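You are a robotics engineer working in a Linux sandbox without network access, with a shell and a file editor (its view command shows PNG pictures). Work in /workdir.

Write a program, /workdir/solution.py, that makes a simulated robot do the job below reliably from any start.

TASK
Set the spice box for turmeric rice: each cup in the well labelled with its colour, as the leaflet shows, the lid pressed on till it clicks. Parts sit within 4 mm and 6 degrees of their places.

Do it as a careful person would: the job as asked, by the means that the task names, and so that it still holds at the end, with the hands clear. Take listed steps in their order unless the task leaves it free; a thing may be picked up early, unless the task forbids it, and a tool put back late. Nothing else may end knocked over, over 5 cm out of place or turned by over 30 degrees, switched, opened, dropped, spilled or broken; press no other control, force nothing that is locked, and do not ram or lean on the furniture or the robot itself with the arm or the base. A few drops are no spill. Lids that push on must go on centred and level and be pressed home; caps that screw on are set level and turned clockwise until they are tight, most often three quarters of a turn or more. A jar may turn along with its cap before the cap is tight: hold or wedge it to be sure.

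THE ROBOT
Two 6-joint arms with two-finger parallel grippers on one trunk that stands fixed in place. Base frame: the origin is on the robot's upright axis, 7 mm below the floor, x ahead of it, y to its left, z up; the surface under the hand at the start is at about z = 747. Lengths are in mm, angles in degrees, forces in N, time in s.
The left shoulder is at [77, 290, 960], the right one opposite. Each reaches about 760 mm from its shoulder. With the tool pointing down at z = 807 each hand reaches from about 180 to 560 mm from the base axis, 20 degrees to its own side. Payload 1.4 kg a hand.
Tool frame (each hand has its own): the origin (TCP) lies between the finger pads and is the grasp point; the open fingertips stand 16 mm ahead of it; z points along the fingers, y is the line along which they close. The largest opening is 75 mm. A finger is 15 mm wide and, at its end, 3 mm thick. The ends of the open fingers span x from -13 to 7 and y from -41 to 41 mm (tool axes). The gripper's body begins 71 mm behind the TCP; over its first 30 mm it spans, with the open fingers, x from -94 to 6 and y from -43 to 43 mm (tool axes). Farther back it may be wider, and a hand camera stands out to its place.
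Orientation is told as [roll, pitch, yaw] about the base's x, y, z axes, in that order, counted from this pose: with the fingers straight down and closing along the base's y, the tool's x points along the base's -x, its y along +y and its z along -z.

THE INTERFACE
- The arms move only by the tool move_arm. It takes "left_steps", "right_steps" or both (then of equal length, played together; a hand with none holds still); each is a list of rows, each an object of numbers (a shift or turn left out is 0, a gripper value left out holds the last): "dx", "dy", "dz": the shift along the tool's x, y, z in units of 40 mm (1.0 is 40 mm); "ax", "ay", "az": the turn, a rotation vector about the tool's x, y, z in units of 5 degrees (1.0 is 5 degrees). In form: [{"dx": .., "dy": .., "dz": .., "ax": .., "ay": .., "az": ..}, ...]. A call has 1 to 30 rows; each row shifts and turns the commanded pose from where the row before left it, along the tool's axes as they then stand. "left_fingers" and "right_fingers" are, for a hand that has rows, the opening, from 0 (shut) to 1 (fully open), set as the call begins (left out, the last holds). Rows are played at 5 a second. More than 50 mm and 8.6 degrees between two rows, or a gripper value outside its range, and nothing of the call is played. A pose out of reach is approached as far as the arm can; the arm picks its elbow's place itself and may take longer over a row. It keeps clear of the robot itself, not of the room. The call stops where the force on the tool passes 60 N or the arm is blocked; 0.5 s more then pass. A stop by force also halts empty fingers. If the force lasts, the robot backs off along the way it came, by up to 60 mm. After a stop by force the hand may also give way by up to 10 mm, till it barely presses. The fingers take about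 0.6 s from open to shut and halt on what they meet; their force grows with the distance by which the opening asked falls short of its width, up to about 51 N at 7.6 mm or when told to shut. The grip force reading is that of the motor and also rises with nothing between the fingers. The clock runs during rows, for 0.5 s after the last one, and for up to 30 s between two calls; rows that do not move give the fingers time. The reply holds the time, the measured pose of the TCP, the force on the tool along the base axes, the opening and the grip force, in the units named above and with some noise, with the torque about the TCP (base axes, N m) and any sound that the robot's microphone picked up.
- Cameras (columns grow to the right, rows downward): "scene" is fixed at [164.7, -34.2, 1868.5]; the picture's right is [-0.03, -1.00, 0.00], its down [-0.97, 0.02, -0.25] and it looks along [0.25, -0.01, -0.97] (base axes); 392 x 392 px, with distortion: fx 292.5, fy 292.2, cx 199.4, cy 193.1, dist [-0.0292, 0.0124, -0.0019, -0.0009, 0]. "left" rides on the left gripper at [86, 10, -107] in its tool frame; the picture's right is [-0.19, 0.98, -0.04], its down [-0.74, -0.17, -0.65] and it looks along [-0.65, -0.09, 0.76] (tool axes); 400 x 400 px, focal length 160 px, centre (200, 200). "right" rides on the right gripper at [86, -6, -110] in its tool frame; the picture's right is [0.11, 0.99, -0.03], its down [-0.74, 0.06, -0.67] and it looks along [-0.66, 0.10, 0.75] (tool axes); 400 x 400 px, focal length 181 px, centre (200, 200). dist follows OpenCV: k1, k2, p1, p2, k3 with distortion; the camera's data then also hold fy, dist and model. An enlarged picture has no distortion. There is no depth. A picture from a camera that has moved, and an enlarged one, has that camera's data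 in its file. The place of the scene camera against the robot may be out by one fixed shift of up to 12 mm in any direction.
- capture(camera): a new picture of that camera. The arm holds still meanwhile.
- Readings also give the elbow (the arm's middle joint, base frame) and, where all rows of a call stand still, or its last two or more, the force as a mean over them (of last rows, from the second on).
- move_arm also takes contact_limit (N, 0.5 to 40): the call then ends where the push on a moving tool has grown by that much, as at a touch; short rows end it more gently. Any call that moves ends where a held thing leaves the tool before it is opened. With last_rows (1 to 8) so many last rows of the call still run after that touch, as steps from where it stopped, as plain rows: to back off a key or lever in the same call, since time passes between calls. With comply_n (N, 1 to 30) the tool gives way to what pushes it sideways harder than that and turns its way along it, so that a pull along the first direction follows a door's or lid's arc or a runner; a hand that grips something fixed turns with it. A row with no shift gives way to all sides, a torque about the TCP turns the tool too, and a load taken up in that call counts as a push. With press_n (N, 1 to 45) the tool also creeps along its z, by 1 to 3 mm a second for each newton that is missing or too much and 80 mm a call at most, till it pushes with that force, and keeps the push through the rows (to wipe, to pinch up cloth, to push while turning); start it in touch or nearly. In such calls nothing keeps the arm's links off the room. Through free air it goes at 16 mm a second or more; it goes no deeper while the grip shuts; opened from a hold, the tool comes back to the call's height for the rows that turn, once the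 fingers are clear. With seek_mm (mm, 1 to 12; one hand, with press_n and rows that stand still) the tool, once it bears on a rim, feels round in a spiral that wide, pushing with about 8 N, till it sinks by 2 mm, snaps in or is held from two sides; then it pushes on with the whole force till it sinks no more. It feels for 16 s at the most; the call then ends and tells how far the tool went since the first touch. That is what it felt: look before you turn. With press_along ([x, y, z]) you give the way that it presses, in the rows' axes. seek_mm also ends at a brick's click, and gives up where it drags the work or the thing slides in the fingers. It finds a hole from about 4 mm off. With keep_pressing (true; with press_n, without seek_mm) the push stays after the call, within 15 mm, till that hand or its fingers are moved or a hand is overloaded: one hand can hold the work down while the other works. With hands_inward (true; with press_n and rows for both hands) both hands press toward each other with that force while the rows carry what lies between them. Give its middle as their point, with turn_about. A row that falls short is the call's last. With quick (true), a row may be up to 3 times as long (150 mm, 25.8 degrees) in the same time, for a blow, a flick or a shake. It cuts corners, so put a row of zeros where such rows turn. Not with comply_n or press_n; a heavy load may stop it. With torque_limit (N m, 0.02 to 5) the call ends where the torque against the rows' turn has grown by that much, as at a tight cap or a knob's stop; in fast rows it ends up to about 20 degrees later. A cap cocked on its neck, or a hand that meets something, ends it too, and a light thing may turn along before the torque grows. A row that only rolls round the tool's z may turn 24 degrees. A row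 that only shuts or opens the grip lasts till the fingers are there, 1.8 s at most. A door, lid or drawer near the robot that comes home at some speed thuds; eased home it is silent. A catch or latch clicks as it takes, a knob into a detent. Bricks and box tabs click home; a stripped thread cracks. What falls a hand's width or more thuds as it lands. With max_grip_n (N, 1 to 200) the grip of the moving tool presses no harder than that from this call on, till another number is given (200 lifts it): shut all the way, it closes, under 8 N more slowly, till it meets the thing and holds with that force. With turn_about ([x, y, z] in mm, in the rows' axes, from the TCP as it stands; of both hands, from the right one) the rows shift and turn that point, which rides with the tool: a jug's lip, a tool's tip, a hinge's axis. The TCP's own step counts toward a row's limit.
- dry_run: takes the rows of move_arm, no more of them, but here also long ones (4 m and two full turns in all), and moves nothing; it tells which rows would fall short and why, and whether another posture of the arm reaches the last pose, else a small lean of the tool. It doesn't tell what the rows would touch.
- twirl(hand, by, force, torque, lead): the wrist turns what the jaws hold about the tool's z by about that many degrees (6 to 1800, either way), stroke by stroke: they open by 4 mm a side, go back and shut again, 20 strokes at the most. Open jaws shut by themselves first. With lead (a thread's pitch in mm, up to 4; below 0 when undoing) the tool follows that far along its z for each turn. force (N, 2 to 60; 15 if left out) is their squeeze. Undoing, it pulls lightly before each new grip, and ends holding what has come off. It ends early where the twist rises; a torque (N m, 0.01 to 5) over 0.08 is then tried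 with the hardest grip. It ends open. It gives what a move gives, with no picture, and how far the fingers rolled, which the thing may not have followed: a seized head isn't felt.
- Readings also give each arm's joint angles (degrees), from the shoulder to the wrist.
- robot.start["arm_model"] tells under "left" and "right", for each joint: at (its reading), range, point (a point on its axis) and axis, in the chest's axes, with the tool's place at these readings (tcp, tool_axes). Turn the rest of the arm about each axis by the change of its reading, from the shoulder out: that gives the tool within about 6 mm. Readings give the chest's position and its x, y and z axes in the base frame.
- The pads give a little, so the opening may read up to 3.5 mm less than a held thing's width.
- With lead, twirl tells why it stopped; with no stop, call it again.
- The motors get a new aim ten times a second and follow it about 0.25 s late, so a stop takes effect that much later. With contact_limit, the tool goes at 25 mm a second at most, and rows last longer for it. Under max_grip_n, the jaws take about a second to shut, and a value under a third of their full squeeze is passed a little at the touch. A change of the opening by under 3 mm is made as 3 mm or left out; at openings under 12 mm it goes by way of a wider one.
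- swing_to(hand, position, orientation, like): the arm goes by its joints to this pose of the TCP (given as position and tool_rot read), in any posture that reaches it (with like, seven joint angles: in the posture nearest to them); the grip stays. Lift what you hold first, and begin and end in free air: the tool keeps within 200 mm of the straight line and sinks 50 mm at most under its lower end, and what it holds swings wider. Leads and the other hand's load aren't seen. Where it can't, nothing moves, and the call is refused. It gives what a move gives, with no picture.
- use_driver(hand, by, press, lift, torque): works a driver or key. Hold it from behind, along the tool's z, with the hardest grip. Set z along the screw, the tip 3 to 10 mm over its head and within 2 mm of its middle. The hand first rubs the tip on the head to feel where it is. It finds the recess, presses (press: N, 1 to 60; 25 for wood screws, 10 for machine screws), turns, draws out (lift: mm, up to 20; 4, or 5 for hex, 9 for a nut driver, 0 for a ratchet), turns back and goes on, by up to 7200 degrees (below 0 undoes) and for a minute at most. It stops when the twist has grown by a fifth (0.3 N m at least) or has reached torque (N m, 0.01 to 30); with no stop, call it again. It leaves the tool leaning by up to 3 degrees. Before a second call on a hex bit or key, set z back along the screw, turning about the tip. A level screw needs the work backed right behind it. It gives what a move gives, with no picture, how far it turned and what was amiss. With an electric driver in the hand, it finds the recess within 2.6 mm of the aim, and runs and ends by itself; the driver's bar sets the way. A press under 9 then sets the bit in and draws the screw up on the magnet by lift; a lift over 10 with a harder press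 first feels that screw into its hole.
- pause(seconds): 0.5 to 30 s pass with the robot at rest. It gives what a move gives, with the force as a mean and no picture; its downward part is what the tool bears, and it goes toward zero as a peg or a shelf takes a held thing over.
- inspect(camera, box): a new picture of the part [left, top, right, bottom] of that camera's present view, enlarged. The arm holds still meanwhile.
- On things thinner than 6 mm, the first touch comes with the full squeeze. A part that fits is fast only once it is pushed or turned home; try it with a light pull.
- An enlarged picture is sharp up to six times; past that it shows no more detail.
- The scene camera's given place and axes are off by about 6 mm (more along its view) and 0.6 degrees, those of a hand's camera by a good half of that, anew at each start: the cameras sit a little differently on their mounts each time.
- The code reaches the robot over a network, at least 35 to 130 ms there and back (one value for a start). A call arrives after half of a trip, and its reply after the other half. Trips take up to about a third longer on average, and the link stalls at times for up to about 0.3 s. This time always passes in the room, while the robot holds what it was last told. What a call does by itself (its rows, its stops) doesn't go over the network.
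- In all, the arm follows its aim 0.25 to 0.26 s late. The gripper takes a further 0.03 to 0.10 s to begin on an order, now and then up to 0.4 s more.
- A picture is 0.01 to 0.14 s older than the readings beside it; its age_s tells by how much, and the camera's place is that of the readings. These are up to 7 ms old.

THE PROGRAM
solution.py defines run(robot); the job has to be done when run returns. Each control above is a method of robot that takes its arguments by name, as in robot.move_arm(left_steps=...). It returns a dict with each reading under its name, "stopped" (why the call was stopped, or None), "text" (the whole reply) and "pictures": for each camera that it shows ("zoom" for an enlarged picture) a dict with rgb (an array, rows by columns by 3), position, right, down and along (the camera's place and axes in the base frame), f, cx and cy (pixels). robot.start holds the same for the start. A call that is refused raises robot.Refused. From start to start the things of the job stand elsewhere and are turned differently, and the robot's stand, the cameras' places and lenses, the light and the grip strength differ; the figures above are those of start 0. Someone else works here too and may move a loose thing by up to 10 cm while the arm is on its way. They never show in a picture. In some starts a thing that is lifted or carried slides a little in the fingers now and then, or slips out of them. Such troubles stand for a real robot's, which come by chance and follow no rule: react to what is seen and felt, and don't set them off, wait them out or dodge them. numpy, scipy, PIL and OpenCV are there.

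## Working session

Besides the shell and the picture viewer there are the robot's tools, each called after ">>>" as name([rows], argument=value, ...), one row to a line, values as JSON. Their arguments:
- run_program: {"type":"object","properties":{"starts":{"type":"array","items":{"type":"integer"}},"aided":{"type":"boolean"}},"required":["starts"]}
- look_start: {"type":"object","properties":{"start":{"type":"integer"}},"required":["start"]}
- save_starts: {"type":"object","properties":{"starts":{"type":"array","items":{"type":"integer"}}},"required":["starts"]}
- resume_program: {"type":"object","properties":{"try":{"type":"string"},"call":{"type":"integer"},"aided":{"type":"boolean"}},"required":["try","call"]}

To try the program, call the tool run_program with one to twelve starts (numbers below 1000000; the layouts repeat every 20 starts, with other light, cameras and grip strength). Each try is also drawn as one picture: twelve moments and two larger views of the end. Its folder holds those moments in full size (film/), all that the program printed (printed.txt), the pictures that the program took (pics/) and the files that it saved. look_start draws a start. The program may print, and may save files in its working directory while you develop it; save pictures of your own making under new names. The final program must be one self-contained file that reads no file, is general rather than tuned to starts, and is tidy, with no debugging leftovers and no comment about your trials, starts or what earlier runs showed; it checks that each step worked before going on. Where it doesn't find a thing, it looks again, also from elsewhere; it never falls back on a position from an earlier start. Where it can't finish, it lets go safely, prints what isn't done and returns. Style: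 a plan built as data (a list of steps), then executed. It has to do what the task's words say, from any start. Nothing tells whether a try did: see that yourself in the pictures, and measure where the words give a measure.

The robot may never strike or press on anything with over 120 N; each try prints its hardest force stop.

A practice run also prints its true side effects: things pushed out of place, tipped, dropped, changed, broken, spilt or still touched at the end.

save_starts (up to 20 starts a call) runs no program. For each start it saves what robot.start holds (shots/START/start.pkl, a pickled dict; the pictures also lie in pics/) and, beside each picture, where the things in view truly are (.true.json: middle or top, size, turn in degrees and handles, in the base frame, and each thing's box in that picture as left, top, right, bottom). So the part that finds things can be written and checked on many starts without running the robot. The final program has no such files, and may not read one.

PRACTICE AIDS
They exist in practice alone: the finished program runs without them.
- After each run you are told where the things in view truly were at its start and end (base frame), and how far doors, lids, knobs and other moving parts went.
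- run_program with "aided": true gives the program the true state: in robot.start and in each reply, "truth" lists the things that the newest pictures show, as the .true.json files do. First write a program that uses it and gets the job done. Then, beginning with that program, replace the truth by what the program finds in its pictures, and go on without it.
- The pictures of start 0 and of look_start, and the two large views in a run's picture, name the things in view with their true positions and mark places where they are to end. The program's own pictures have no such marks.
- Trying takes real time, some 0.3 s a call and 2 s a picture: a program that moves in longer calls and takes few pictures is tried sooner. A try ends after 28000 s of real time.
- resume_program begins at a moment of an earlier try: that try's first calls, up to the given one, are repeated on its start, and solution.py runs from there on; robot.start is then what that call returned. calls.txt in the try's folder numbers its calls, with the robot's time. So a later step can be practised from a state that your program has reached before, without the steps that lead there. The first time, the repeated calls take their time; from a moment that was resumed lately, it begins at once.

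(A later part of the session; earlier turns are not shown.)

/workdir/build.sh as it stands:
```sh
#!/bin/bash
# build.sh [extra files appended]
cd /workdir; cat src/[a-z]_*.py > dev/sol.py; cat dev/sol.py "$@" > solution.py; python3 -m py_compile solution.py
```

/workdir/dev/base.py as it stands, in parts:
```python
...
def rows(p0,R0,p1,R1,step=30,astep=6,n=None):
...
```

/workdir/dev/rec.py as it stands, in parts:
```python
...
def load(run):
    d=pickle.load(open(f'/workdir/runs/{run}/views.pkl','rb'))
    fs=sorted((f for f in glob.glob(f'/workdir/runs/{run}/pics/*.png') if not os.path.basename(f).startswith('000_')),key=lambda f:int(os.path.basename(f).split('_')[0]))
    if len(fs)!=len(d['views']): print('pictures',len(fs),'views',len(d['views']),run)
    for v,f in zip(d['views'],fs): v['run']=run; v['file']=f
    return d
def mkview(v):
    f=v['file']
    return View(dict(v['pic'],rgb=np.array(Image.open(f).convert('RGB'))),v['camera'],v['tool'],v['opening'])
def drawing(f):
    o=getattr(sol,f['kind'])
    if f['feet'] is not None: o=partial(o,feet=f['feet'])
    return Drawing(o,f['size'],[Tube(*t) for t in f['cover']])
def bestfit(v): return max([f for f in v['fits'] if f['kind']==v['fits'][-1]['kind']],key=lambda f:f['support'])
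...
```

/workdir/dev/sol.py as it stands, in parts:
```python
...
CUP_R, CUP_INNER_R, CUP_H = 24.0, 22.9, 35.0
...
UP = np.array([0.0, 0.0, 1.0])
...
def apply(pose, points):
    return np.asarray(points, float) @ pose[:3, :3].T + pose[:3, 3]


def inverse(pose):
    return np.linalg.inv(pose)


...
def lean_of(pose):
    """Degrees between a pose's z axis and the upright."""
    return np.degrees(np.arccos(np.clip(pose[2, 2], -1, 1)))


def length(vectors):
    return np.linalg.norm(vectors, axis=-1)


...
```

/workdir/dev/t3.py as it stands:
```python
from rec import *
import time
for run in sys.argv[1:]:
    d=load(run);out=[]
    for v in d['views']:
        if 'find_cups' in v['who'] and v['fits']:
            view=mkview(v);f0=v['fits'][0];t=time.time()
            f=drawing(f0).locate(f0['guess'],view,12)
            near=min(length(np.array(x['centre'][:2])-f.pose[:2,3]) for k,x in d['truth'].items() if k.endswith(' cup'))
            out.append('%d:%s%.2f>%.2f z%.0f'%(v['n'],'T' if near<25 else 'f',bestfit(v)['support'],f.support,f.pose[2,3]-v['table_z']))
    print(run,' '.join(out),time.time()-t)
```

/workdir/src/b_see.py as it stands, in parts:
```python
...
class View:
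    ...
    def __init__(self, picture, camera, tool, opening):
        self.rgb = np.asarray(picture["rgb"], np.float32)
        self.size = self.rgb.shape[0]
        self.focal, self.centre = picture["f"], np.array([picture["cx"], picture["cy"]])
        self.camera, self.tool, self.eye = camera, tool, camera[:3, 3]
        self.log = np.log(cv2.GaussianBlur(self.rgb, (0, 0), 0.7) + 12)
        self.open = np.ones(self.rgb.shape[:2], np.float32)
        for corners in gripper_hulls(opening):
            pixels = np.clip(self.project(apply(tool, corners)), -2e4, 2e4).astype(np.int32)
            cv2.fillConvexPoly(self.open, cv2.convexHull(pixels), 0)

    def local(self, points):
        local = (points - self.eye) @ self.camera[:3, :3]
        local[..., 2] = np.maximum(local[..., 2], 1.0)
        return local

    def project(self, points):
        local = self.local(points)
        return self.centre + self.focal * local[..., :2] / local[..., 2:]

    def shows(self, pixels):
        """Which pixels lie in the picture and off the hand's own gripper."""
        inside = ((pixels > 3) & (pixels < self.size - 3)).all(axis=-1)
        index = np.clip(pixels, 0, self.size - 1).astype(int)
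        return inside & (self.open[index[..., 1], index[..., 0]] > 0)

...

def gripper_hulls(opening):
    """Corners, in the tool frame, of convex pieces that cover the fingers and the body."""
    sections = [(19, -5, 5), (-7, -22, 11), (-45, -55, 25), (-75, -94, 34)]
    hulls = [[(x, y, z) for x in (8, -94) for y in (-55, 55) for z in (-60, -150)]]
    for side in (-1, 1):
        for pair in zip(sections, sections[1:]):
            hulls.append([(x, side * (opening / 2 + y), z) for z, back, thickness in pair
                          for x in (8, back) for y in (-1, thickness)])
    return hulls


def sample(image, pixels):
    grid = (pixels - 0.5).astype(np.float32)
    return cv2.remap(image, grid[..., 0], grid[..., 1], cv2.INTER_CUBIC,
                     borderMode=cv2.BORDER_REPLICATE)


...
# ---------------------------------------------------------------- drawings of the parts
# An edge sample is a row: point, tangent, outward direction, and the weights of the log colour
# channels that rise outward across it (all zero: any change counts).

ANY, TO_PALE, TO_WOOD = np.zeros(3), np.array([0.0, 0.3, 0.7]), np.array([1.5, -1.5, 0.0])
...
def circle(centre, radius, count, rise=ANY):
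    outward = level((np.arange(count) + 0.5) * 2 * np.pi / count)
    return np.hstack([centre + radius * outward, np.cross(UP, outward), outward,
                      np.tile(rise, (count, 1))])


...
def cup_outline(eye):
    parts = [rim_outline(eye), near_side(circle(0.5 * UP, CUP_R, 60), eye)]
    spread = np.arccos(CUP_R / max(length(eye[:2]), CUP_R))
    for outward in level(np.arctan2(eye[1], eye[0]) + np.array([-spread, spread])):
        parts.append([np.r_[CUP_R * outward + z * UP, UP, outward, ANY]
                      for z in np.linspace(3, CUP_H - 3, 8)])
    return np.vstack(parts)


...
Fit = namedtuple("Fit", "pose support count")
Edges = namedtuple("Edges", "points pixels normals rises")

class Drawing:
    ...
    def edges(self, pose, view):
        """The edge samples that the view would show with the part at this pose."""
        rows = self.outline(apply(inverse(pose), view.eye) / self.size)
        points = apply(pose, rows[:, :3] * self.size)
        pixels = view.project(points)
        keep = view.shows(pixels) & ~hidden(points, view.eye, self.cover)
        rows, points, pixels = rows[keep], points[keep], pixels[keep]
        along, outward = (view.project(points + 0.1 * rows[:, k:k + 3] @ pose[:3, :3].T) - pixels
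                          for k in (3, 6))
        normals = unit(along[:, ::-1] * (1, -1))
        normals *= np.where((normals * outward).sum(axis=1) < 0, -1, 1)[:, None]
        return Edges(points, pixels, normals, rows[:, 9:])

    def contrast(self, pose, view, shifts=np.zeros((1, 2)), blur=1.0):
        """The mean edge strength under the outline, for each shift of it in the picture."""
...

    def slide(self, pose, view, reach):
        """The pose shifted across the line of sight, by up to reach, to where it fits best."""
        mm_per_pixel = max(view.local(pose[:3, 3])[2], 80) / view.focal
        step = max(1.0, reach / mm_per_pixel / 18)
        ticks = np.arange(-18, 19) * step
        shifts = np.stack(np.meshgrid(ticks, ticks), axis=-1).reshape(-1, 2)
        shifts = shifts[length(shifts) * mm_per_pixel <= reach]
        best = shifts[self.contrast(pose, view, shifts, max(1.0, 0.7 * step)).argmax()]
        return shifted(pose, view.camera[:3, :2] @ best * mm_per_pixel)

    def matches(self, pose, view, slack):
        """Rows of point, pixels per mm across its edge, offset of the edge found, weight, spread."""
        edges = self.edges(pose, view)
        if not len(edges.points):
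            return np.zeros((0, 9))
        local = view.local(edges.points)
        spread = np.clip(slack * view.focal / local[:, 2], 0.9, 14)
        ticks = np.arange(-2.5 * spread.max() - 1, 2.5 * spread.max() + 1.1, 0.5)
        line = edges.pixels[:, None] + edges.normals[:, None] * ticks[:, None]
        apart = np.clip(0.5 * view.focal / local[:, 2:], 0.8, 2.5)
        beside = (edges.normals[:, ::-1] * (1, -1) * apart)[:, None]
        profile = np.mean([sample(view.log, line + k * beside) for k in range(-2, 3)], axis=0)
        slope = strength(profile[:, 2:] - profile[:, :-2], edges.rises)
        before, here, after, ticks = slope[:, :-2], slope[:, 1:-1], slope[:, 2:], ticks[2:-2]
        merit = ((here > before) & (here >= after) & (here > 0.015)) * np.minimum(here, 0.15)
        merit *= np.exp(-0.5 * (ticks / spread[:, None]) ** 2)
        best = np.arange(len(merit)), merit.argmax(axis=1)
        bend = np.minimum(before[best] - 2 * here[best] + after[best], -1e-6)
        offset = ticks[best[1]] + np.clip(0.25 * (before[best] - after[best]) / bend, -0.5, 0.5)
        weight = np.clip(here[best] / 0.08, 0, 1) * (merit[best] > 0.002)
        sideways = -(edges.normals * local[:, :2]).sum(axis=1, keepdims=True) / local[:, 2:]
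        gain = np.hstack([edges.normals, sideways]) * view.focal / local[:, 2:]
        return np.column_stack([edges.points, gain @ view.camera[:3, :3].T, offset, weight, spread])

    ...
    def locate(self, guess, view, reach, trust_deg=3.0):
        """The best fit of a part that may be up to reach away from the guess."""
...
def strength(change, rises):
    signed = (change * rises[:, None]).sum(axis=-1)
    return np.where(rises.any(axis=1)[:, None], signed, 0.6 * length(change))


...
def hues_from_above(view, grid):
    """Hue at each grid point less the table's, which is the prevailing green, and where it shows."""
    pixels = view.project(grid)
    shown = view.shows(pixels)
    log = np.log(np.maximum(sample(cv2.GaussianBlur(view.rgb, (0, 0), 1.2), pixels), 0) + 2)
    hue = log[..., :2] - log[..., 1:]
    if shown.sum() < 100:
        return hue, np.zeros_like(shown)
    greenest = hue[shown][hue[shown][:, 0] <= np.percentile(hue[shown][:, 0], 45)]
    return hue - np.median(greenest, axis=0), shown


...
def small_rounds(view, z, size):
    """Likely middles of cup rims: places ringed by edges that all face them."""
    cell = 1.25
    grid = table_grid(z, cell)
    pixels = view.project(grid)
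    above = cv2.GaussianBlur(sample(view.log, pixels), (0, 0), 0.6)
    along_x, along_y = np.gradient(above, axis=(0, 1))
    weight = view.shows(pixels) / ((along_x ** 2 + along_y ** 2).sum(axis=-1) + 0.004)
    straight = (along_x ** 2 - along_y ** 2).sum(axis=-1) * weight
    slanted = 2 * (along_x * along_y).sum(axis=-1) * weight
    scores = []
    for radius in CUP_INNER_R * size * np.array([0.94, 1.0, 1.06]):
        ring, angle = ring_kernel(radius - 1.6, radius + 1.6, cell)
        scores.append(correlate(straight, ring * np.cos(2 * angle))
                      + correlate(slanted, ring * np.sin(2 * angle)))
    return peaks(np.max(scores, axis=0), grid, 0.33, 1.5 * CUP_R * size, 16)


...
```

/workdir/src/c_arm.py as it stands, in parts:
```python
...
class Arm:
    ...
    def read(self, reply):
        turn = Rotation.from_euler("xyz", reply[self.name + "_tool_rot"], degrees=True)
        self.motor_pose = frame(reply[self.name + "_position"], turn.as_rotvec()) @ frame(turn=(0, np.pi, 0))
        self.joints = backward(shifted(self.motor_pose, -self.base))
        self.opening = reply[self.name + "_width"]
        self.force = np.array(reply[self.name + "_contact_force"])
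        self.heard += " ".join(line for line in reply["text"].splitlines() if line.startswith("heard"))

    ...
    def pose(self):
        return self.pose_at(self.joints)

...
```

```bash
cd /workdir && sed -n '/check_seated . right/,$p' runs/012_start5/log.txt | grep -v -E "spice_tint|rounds" | head -32 | cut -c1-170; python3 dev/rec.py 3 560 012_start5 58 79 112 121 $(grep -m2 '!! see_cup' runs/012_start5/log.txt | sed 's/\[\([0-9]*\)\].*/\1/')
```

```text
[132] >> check_seated . right turmeric
[133]       TRUTH turmeric cup [467.0, 34.0, 762.0] tilt 0 yaw 92.0
[133]    see_box box sup 0.84/785 at [464.2  47.  735.1] lean 0.2
[134]    see_cup cup sup 0.98/134 at [464.4  47.8 746.4] lean 0.0
[134]    check_seated done [ 0.79  0.12 -0.52]
[134]    seat_cup done None
[134]    place_cup done None
[134] >> place_cup .
[134] >> take . (right, 17.00, 0.42) 0.44 [ 429.8 -266.4  737.3] . 34.63 47.50 59.50 25
[137]   !! see_cup the cup is not where it was cup sup 0.33/166 at [ 439.4 -258.3  717.5] lean 0.7
[137]   !! take the cup is not where it was cup sup 0.33/166 at [ 439.4 -258.3  717.5] lean 0.7
[137]   !! place_cup the cup is not where it was cup sup 0.33/166 at [ 439.4 -258.3  717.5] lean 0.7
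[137] >> recover .
[138] >> find_box .
[142]    fit_box_near box sup 0.91/858 at [463.7  45.9 734.5] lean 0.2
[142]    find_box (array([463.7 ,  45.86, 734.52]), array([466.,  34., 733.]))
[144] >> find_cups .
[162]    best_assignment (array([1, 3, 5, 2, 0, 4]), 'lead 0.18', array([0.11, 0.15, 0.11, 0.24, 0.13, 0.23]))
[162]    find_cups urad [ 8. 11.  0.] must [10. 15.  0.] curr [12. 17.  0.] chil [ 5. 10.  0.] cumi [10. 10.  0.] pean [ 3. 16.  0.]
[162]    recover done None
[162] >> place_cup .
[162] >> take . (right, 17.00, 0.42) 0.44 [ 429.  -266.3  737.3] . 34.63 47.50 59.50 25
[165]   !! see_cup the cup is not where it was cup sup 0.46/166 at [ 432.2 -264.9  733.8] lean 3.5
[165]   !! take the cup is not where it was cup sup 0.46/166 at [ 432.2 -264.9  733.8] lean 3.5
[165]   !! place_cup the cup is not where it was cup sup 0.46/166 at [ 432.2 -264.9  733.8] lean 3.5
[165] >> recover .
[166] >> find_box .
[170]    fit_box_near box sup 0.90/858 at [463.9  45.9 734.4] lean 0.2
[170]    find_box (array([463.9 ,  45.87, 734.43]), array([466.,  34., 733.]))
[172] >> find_cups .
[190]    best_assignment (array([1, 3, 4, 2, 0, 5]), 'lead 0.10', array([0.11, 0.14, 0.14, 0.2 , 0.13, 0.23]))
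[190]    find_cups urad [ 8. 10.  0.] must [10. 14.  0.] curr [12. 17.  0.] chil [ 5. 10.  0.] cumi [10. 10.  0.] pean [ 3. 16.  0.]
```

View /tmp/m.png

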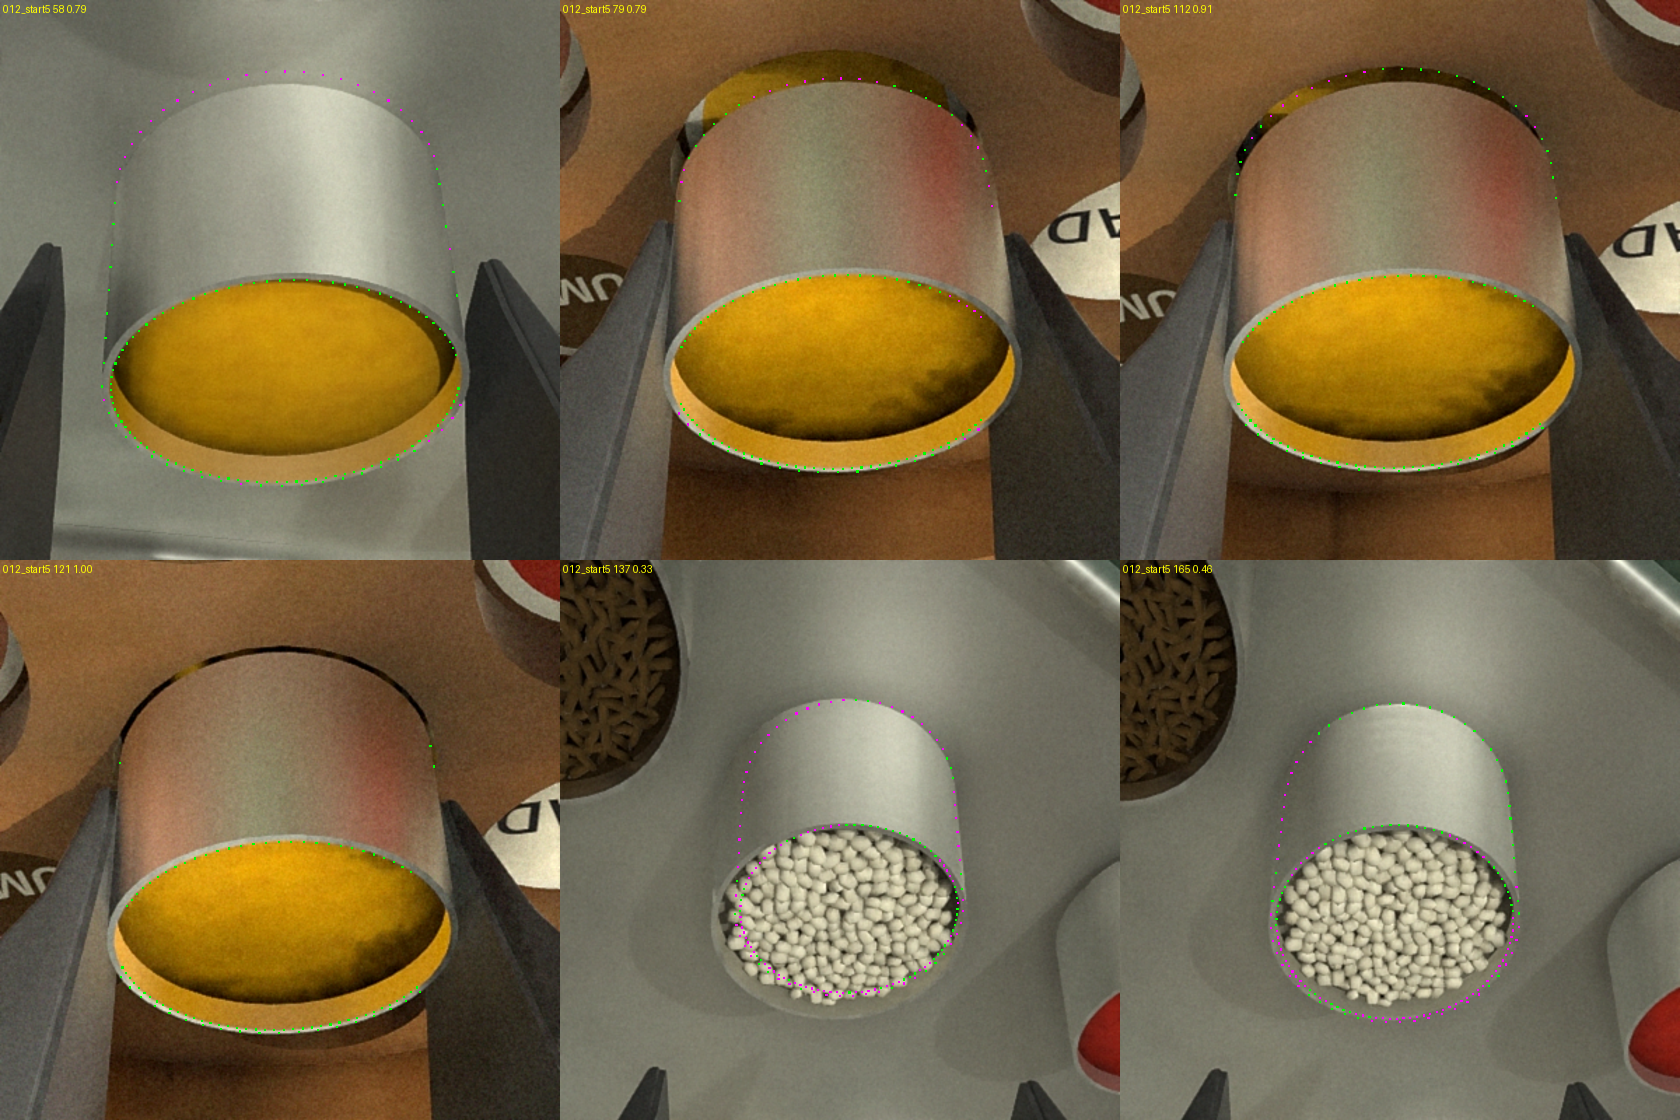

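```bash
cd /workdir && python3 - <<'EOF'
p='src/b_see.py'; s=open(p).read()
s=s.replace("self.camera, self.tool, self.eye = camera, tool, camera[:3, 3]","self.camera, self.eye, self.tool, self.opening = camera, camera[:3, 3], tool, opening")
a=s.index('    def shows(self'); b=s.index('def gripper_hulls')
s=s[:a]+'''    def shows(self, points):
        """Which points lie in the picture and are not behind the hand's own gripper."""
        pixels = self.project(points)
        inside = ((pixels > 3) & (pixels < self.size - 3)).all(axis=-1)
        index = np.clip(pixels, 0, self.size - 1).astype(int)
        in_hand = (np.abs(apply(inverse(self.tool), points)) < (35, self.opening / 2 + 3, 30)).all(axis=-1)
        return inside & (in_hand | (self.open[index[..., 1], index[..., 0]] > 0))

    def colours(self, points, blur=1.0):
        """The colours at those of the points that are in the picture."""
        index = self.project(points)[self.shows(points)].astype(int)
        return cv2.GaussianBlur(self.rgb, (0, 0), blur)[index[:, 1], index[:, 0]]


'''+s[b:]
s=s.replace("keep = view.shows(pixels) &","keep = view.shows(points) &").replace("    shown = view.shows(pixels)\n","    shown = view.shows(grid)\n").replace("weight = view.shows(pixels) /","weight = view.shows(grid) /")
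s=s.replace('''# An edge sample is a row: point, tangent, outward direction, and the weights of the log colour
# channels that rise outward across it (all zero: any change counts).''','''# An edge sample is a row: point, tangent, outward direction, the weights of the log colour
# channels that rise outward across it (all zero: any change counts), and curvature.''')
s=s.replace("np.tile(rise, (count, 1))])","np.tile(np.r_[rise, 1 / radius], (count, 1))])").replace("UP, outward, ANY]","UP, outward, ANY, 0.0]")
s=s.replace('"points pixels normals rises"','"points stretches normals rises"')
a=s.index('        return Edges(points, pixels'); b=s.index('    def slide(self')
s=s[:a]+'''        runs = (np.maximum(view.local(points)[:, 2:] / view.focal, 0.5) * np.arange(-4, 5))[..., None]
        arcs = runs * rows[:, None, 3:6] - runs ** 2 / 2 * rows[:, None, 12:] * rows[:, None, 6:9]
        return Edges(points, view.project(points[:, None] + arcs @ pose[:3, :3].T), normals, rows[:, 9:12])

    def agreement(self, pose, view, shifts=np.zeros((1, 2)), blur=1.0):
        """How well the picture's edges run along the outline, for each shift of it in the picture."""
        edges = self.edges(pose, view)
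        if len(edges.points) < 10:
            return np.zeros(len(shifts))
        image = cv2.GaussianBlur(view.log, (0, 0), blur)
        pixels, step = edges.stretches[:, 4:5] + shifts, blur * edges.normals[:, None]
        across, along = (sample(image, pixels + way) - sample(image, pixels - way)
                         for way in (step, step[..., ::-1] * (1, -1)))
        right_way = np.where(strength(across, edges.rises) > 0, 1.0, 0.3)
        across, along = length(across) ** 2, length(along) ** 2
        return (right_way * (across - along) / (across + along + 0.04 ** 2)).mean(axis=0)

'''+s[b:]
s=s.replace('.contrast(','.agreement(')
a=s.index('        line = edges.pixels'); b=s.index('        sideways = ')
s=s[:a]+'''        across = edges.normals[:, None] * ticks[:, None]
        profiles = np.array([sample(view.log, edges.stretches[:, k, None] + across) for k in range(9)])
        changes = profiles[:, :, 2:] - profiles[:, :, :-2]
        slope = strength(changes.mean(axis=0), edges.rises)
        before, here, after, ticks = slope[:, :-2], slope[:, 1:-1], slope[:, 2:], ticks[2:-2]
        clarity = here / (0.6 * length(changes.std(axis=0))[:, 1:-1] + 0.003)
        weights = np.clip((clarity - 0.6) / 1.2, 0, 1) * ((here > before) & (here >= after))
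        merit = weights * np.clip(here, 0.02, 0.15) ** 0.5 * np.exp(-0.5 * (ticks / spread[:, None]) ** 2)
        best = np.arange(len(merit)), merit.argmax(axis=1)
        bend = np.minimum(before[best] - 2 * here[best] + after[best], -1e-6)
        offset = ticks[best[1]] + np.clip(0.25 * (before[best] - after[best]) / bend, -0.5, 0.5)
        weight = weights[best]
'''+s[b:]
open(p,'w').write(s)
EOF
./build.sh; python3 dev/t3.py 011_start2 011_start3; cat > dev/t4.py <<'EOF'
from rec import *
import time
def resid(D,pose,view):
    m=D.matches(pose,view,.9);m=m[m[:,7]>.6];loc=apply(inverse(pose),m[:,:3])/D.size;r=length(loc[:,:2]);mm=m[:,6]/length(m[:,3:6])
    near=(loc[:,:2]@apply(inverse(pose),view.eye)[:2])>0;top=loc[:,2]>CUP_H-1
    return np.array([np.median(mm[k]) if k.any() else np.nan for k in((r<23.5)&near&top,(r<23.5)&~near&top,(r>23.5)&top,loc[:,2]<2.9,(loc[:,2]>2.9)&~top)])
for run in sys.argv[1:]:
    d=load(run)
    for v in d['views']:
        if 'see_cup' in v['who'] and v['fits']:
            view=mkview(v);f0=v['fits'][0];t=time.time();D=drawing(f0)
            f=D.locate(f0['guess'],view,7 if 'see_held' in v['who'] else 16,6)
            print(v['n'],'%.2f>%.2f'%(bestfit(v)['support'],f.support),f.count,f.pose[:3,3],apply(inverse(view.tool)@f.pose,CUP_H*D.size*UP),'%.1f'%lean_of(f.pose),resid(D,f.pose,view),'%.2fs'%(time.time()-t))
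EOF
python3 dev/t4.py 012_start5
```

```text
011_start2 33:T0.92>0.91 z0 34:T0.96>0.99 z0 35:T0.90>0.94 z-0 36:T0.84>0.85 z-1 37:T0.84>0.83 z-3 38:f0.27>0.21 z19 39:T0.64>0.77 z-3 40:f0.29>0.22 z-2 41:T0.54>0.88 z-2 42:f0.29>0.28 z-5 43:f0.37>0.37 z10 44:f0.46>0.38 z12 47:f0.30>0.25 z-3 48:f0.26>0.26 z5 49:T0.55>0.87 z-1 50:f0.28>0.25 z-6 51:f0.40>0.39 z4 52:f0.45>0.34 z6 55:T0.64>0.91 z-2 56:f0.39>0.34 z-4 57:f0.28>0.23 z4 58:f0.34>0.33 z14 59:f0.47>0.36 z-0 60:f0.48>0.40 z2 0.18570590019226074
011_start3 33:T0.97>0.98 z2 34:T0.50>0.98 z0 35:T0.90>0.93 z-1 36:T0.90>0.95 z-1 37:T0.57>0.81 z-1 38:T0.70>0.85 z-0 39:T0.73>0.89 z1 40:f0.31>0.32 z14 41:f0.38>0.35 z14 44:T0.90>0.94 z1 45:T0.54>0.87 z-1 46:f0.27>0.36 z-5 47:f0.38>0.30 z1 50:T0.61>0.90 z-0 51:f0.28>0.25 z13 52:f0.23>0.31 z-7 53:f0.35>0.35 z9 54:f0.34>0.28 z8 0.17803359031677246
53 0.83>0.83 166 [ 523.21 -254.26  736.22] [13.29  0.9  50.65] 0.8 [ 0.01 -0.06  0.14 -0.56  0.02] 0.29s
56 0.81>0.83 165 [ 522.13 -254.39  737.01] [ 3.71  1.06 21.16] 0.3 [-0.   -0.01  0.06 -1.09 -0.05] 0.35s
58 0.79>0.86 165 [ 522.54 -254.34  736.89] [-3.75  1.21 -2.4 ] 0.3 [-0.01 -0.03  0.07 -1.1   0.07] 0.34s
60 0.75>0.83 165 [ 522.74 -254.84  736.71] [-5.79  0.13 -3.68] 0.3 [-0.01 -0.02  0.09 -1.15  0.08] 0.31s
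62 0.77>0.82 165 [ 523.85 -254.8   781.96] [-6.04  0.15 -3.36] 0.3 [ 0.   -0.04  0.09 -0.83  0.05] 0.33s
66 0.78>0.84 165 [461.92  45.68 797.39] [-5.85  0.13 -3.55] 0.4 [-0.01 -0.03  0.14 -1.06  0.18] 0.30s
70 0.77>0.84 165 [461.01  45.77 801.05] [-5.85  0.14 -3.54] 1.0 [-0.   -0.03  0.13 -1.07  0.17] 0.33s
75 0.80>0.88 165 [461.81  43.84 788.49] [-5.83  0.13 -3.65] 1.0 [ 0.   -0.05  0.15 -0.97  0.14] 0.32s
79 0.79>0.87 165 [461.24  43.84 765.82] [-5.85  0.13 -3.6 ] 0.8 [-0.   -0.05  0.19 -1.11  0.14] 0.34s
82 0.77>0.85 165 [463.52  45.27 765.14] [-5.78  0.12 -3.68] 0.6 [ 0.   -0.05  0.19 -1.22  0.12] 0.34s
85 0.79>0.89 165 [462.27  43.99 763.74] [-5.7   0.11 -3.79] 0.9 [-0.01 -0.04  0.18  0.02  0.07] 0.34s
88 0.86>0.85 165 [461.76  43.48 760.71] [-6.01  0.14 -3.4 ] 0.8 [-0.   -0.06  0.18 -0.56  0.15] 0.33s
91 0.78>0.87 165 [465.19  45.48 762.17] [-5.8   0.12 -3.65] 0.3 [ 0.   -0.06  0.17 -1.18  0.13] 0.39s
94 0.95>0.89 165 [462.7   43.31 758.4 ] [-6.01  0.14 -3.42] 0.7 [ 0.   -0.06  0.19 -0.62  0.2 ] 0.31s
97 0.79>0.87 165 [460.78  45.62 764.51] [-5.82  0.13 -3.64] 0.9 [-0.   -0.05  0.19 -1.01  0.12] 0.34s
100 0.81>0.84 165 [463.35  45.93 763.61] [-5.82  0.11 -3.66] 0.4 [-0.   -0.04  0.18 -1.13  0.11] 0.33s
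103 0.91>0.92 165 [460.1   42.08 759.4 ] [-5.87  0.12 -3.61] 1.1 [-0.01 -0.06  0.18 -0.33  0.13] 0.35s
106 0.79>0.88 165 [458.15  44.55 766.52] [-5.84  0.14 -3.61] 1.0 [-0.01 -0.06  0.19 -0.37  0.11] 0.32s
109 0.77>0.85 165 [461.89  45.18 764.13] [-5.9   0.13 -3.56] 1.0 [-0.   -0.06  0.18 -1.12  0.15] 0.35s
112 0.91>0.90 165 [462.76  43.8  760.89] [-5.68  0.09 -3.85] 1.0 [-0.02 -0.05  0.16  0.14  0.06] 0.31s
115 0.78>0.87 165 [464.44  45.16 760.93] [-5.7   0.11 -3.82] 1.3 [-0.01 -0.06  0.17 -1.13  0.09] 0.35s
118 1.00>0.98 139 [463.42  43.96 756.85] [-5.73  0.11 -3.81] 1.2 [-0.   -0.04  0.17   nan  0.07] 0.28s
121 1.00>0.99 139 [464.45  45.11 756.62] [-5.65  0.11 -3.88] 1.0 [-0.02 -0.05  0.17   nan  0.06] 0.29s
124 1.00>0.99 135 [465.91  46.25 750.45] [-5.72  0.11 -3.78] 1.2 [-0.03 -0.06  0.18   nan  0.07] 0.26s
127 1.00>0.99 135 [464.34  48.32 749.03] [-5.71  0.11 -3.78] 1.2 [-0.01 -0.05  0.17   nan  0.07] 0.27s
134 0.98>0.99 134 [464.43  47.81 746.48] [19.11 -1.3  67.26] 0.0 [-0.01 -0.04  0.13   nan  0.09] 0.25s
137 0.33>0.53 166 [ 432.02 -265.01  733.22] [16.09 -0.01 54.25] 3.1 [ 0.   -0.16  0.3  -0.11  0.31] 0.25s
165 0.46>0.50 166 [ 432.33 -265.16  733.44] [18.2  -0.34 51.6 ] 3.2 [ 0.   -0.17  0.28 -0.05  0.38] 0.26s
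193 0.34>0.60 166 [ 430.74 -266.94  734.71] [18.67 -2.17 50.04] 2.0 [-0.1  -0.05  0.13 -0.73  0.24] 0.26s
221 0.35>0.49 166 [ 432.15 -264.93  732.97] [16.9  -1.52 50.93] 3.1 [-0.01 -0.16  0.24 -0.09  0.24] 0.25s
249 0.33>0.47 166 [ 432.43 -264.68  733.09] [16.21 -0.98 54.19] 3.2 [ 0.   -0.06  0.35 -0.12  0.26] 0.25s
```

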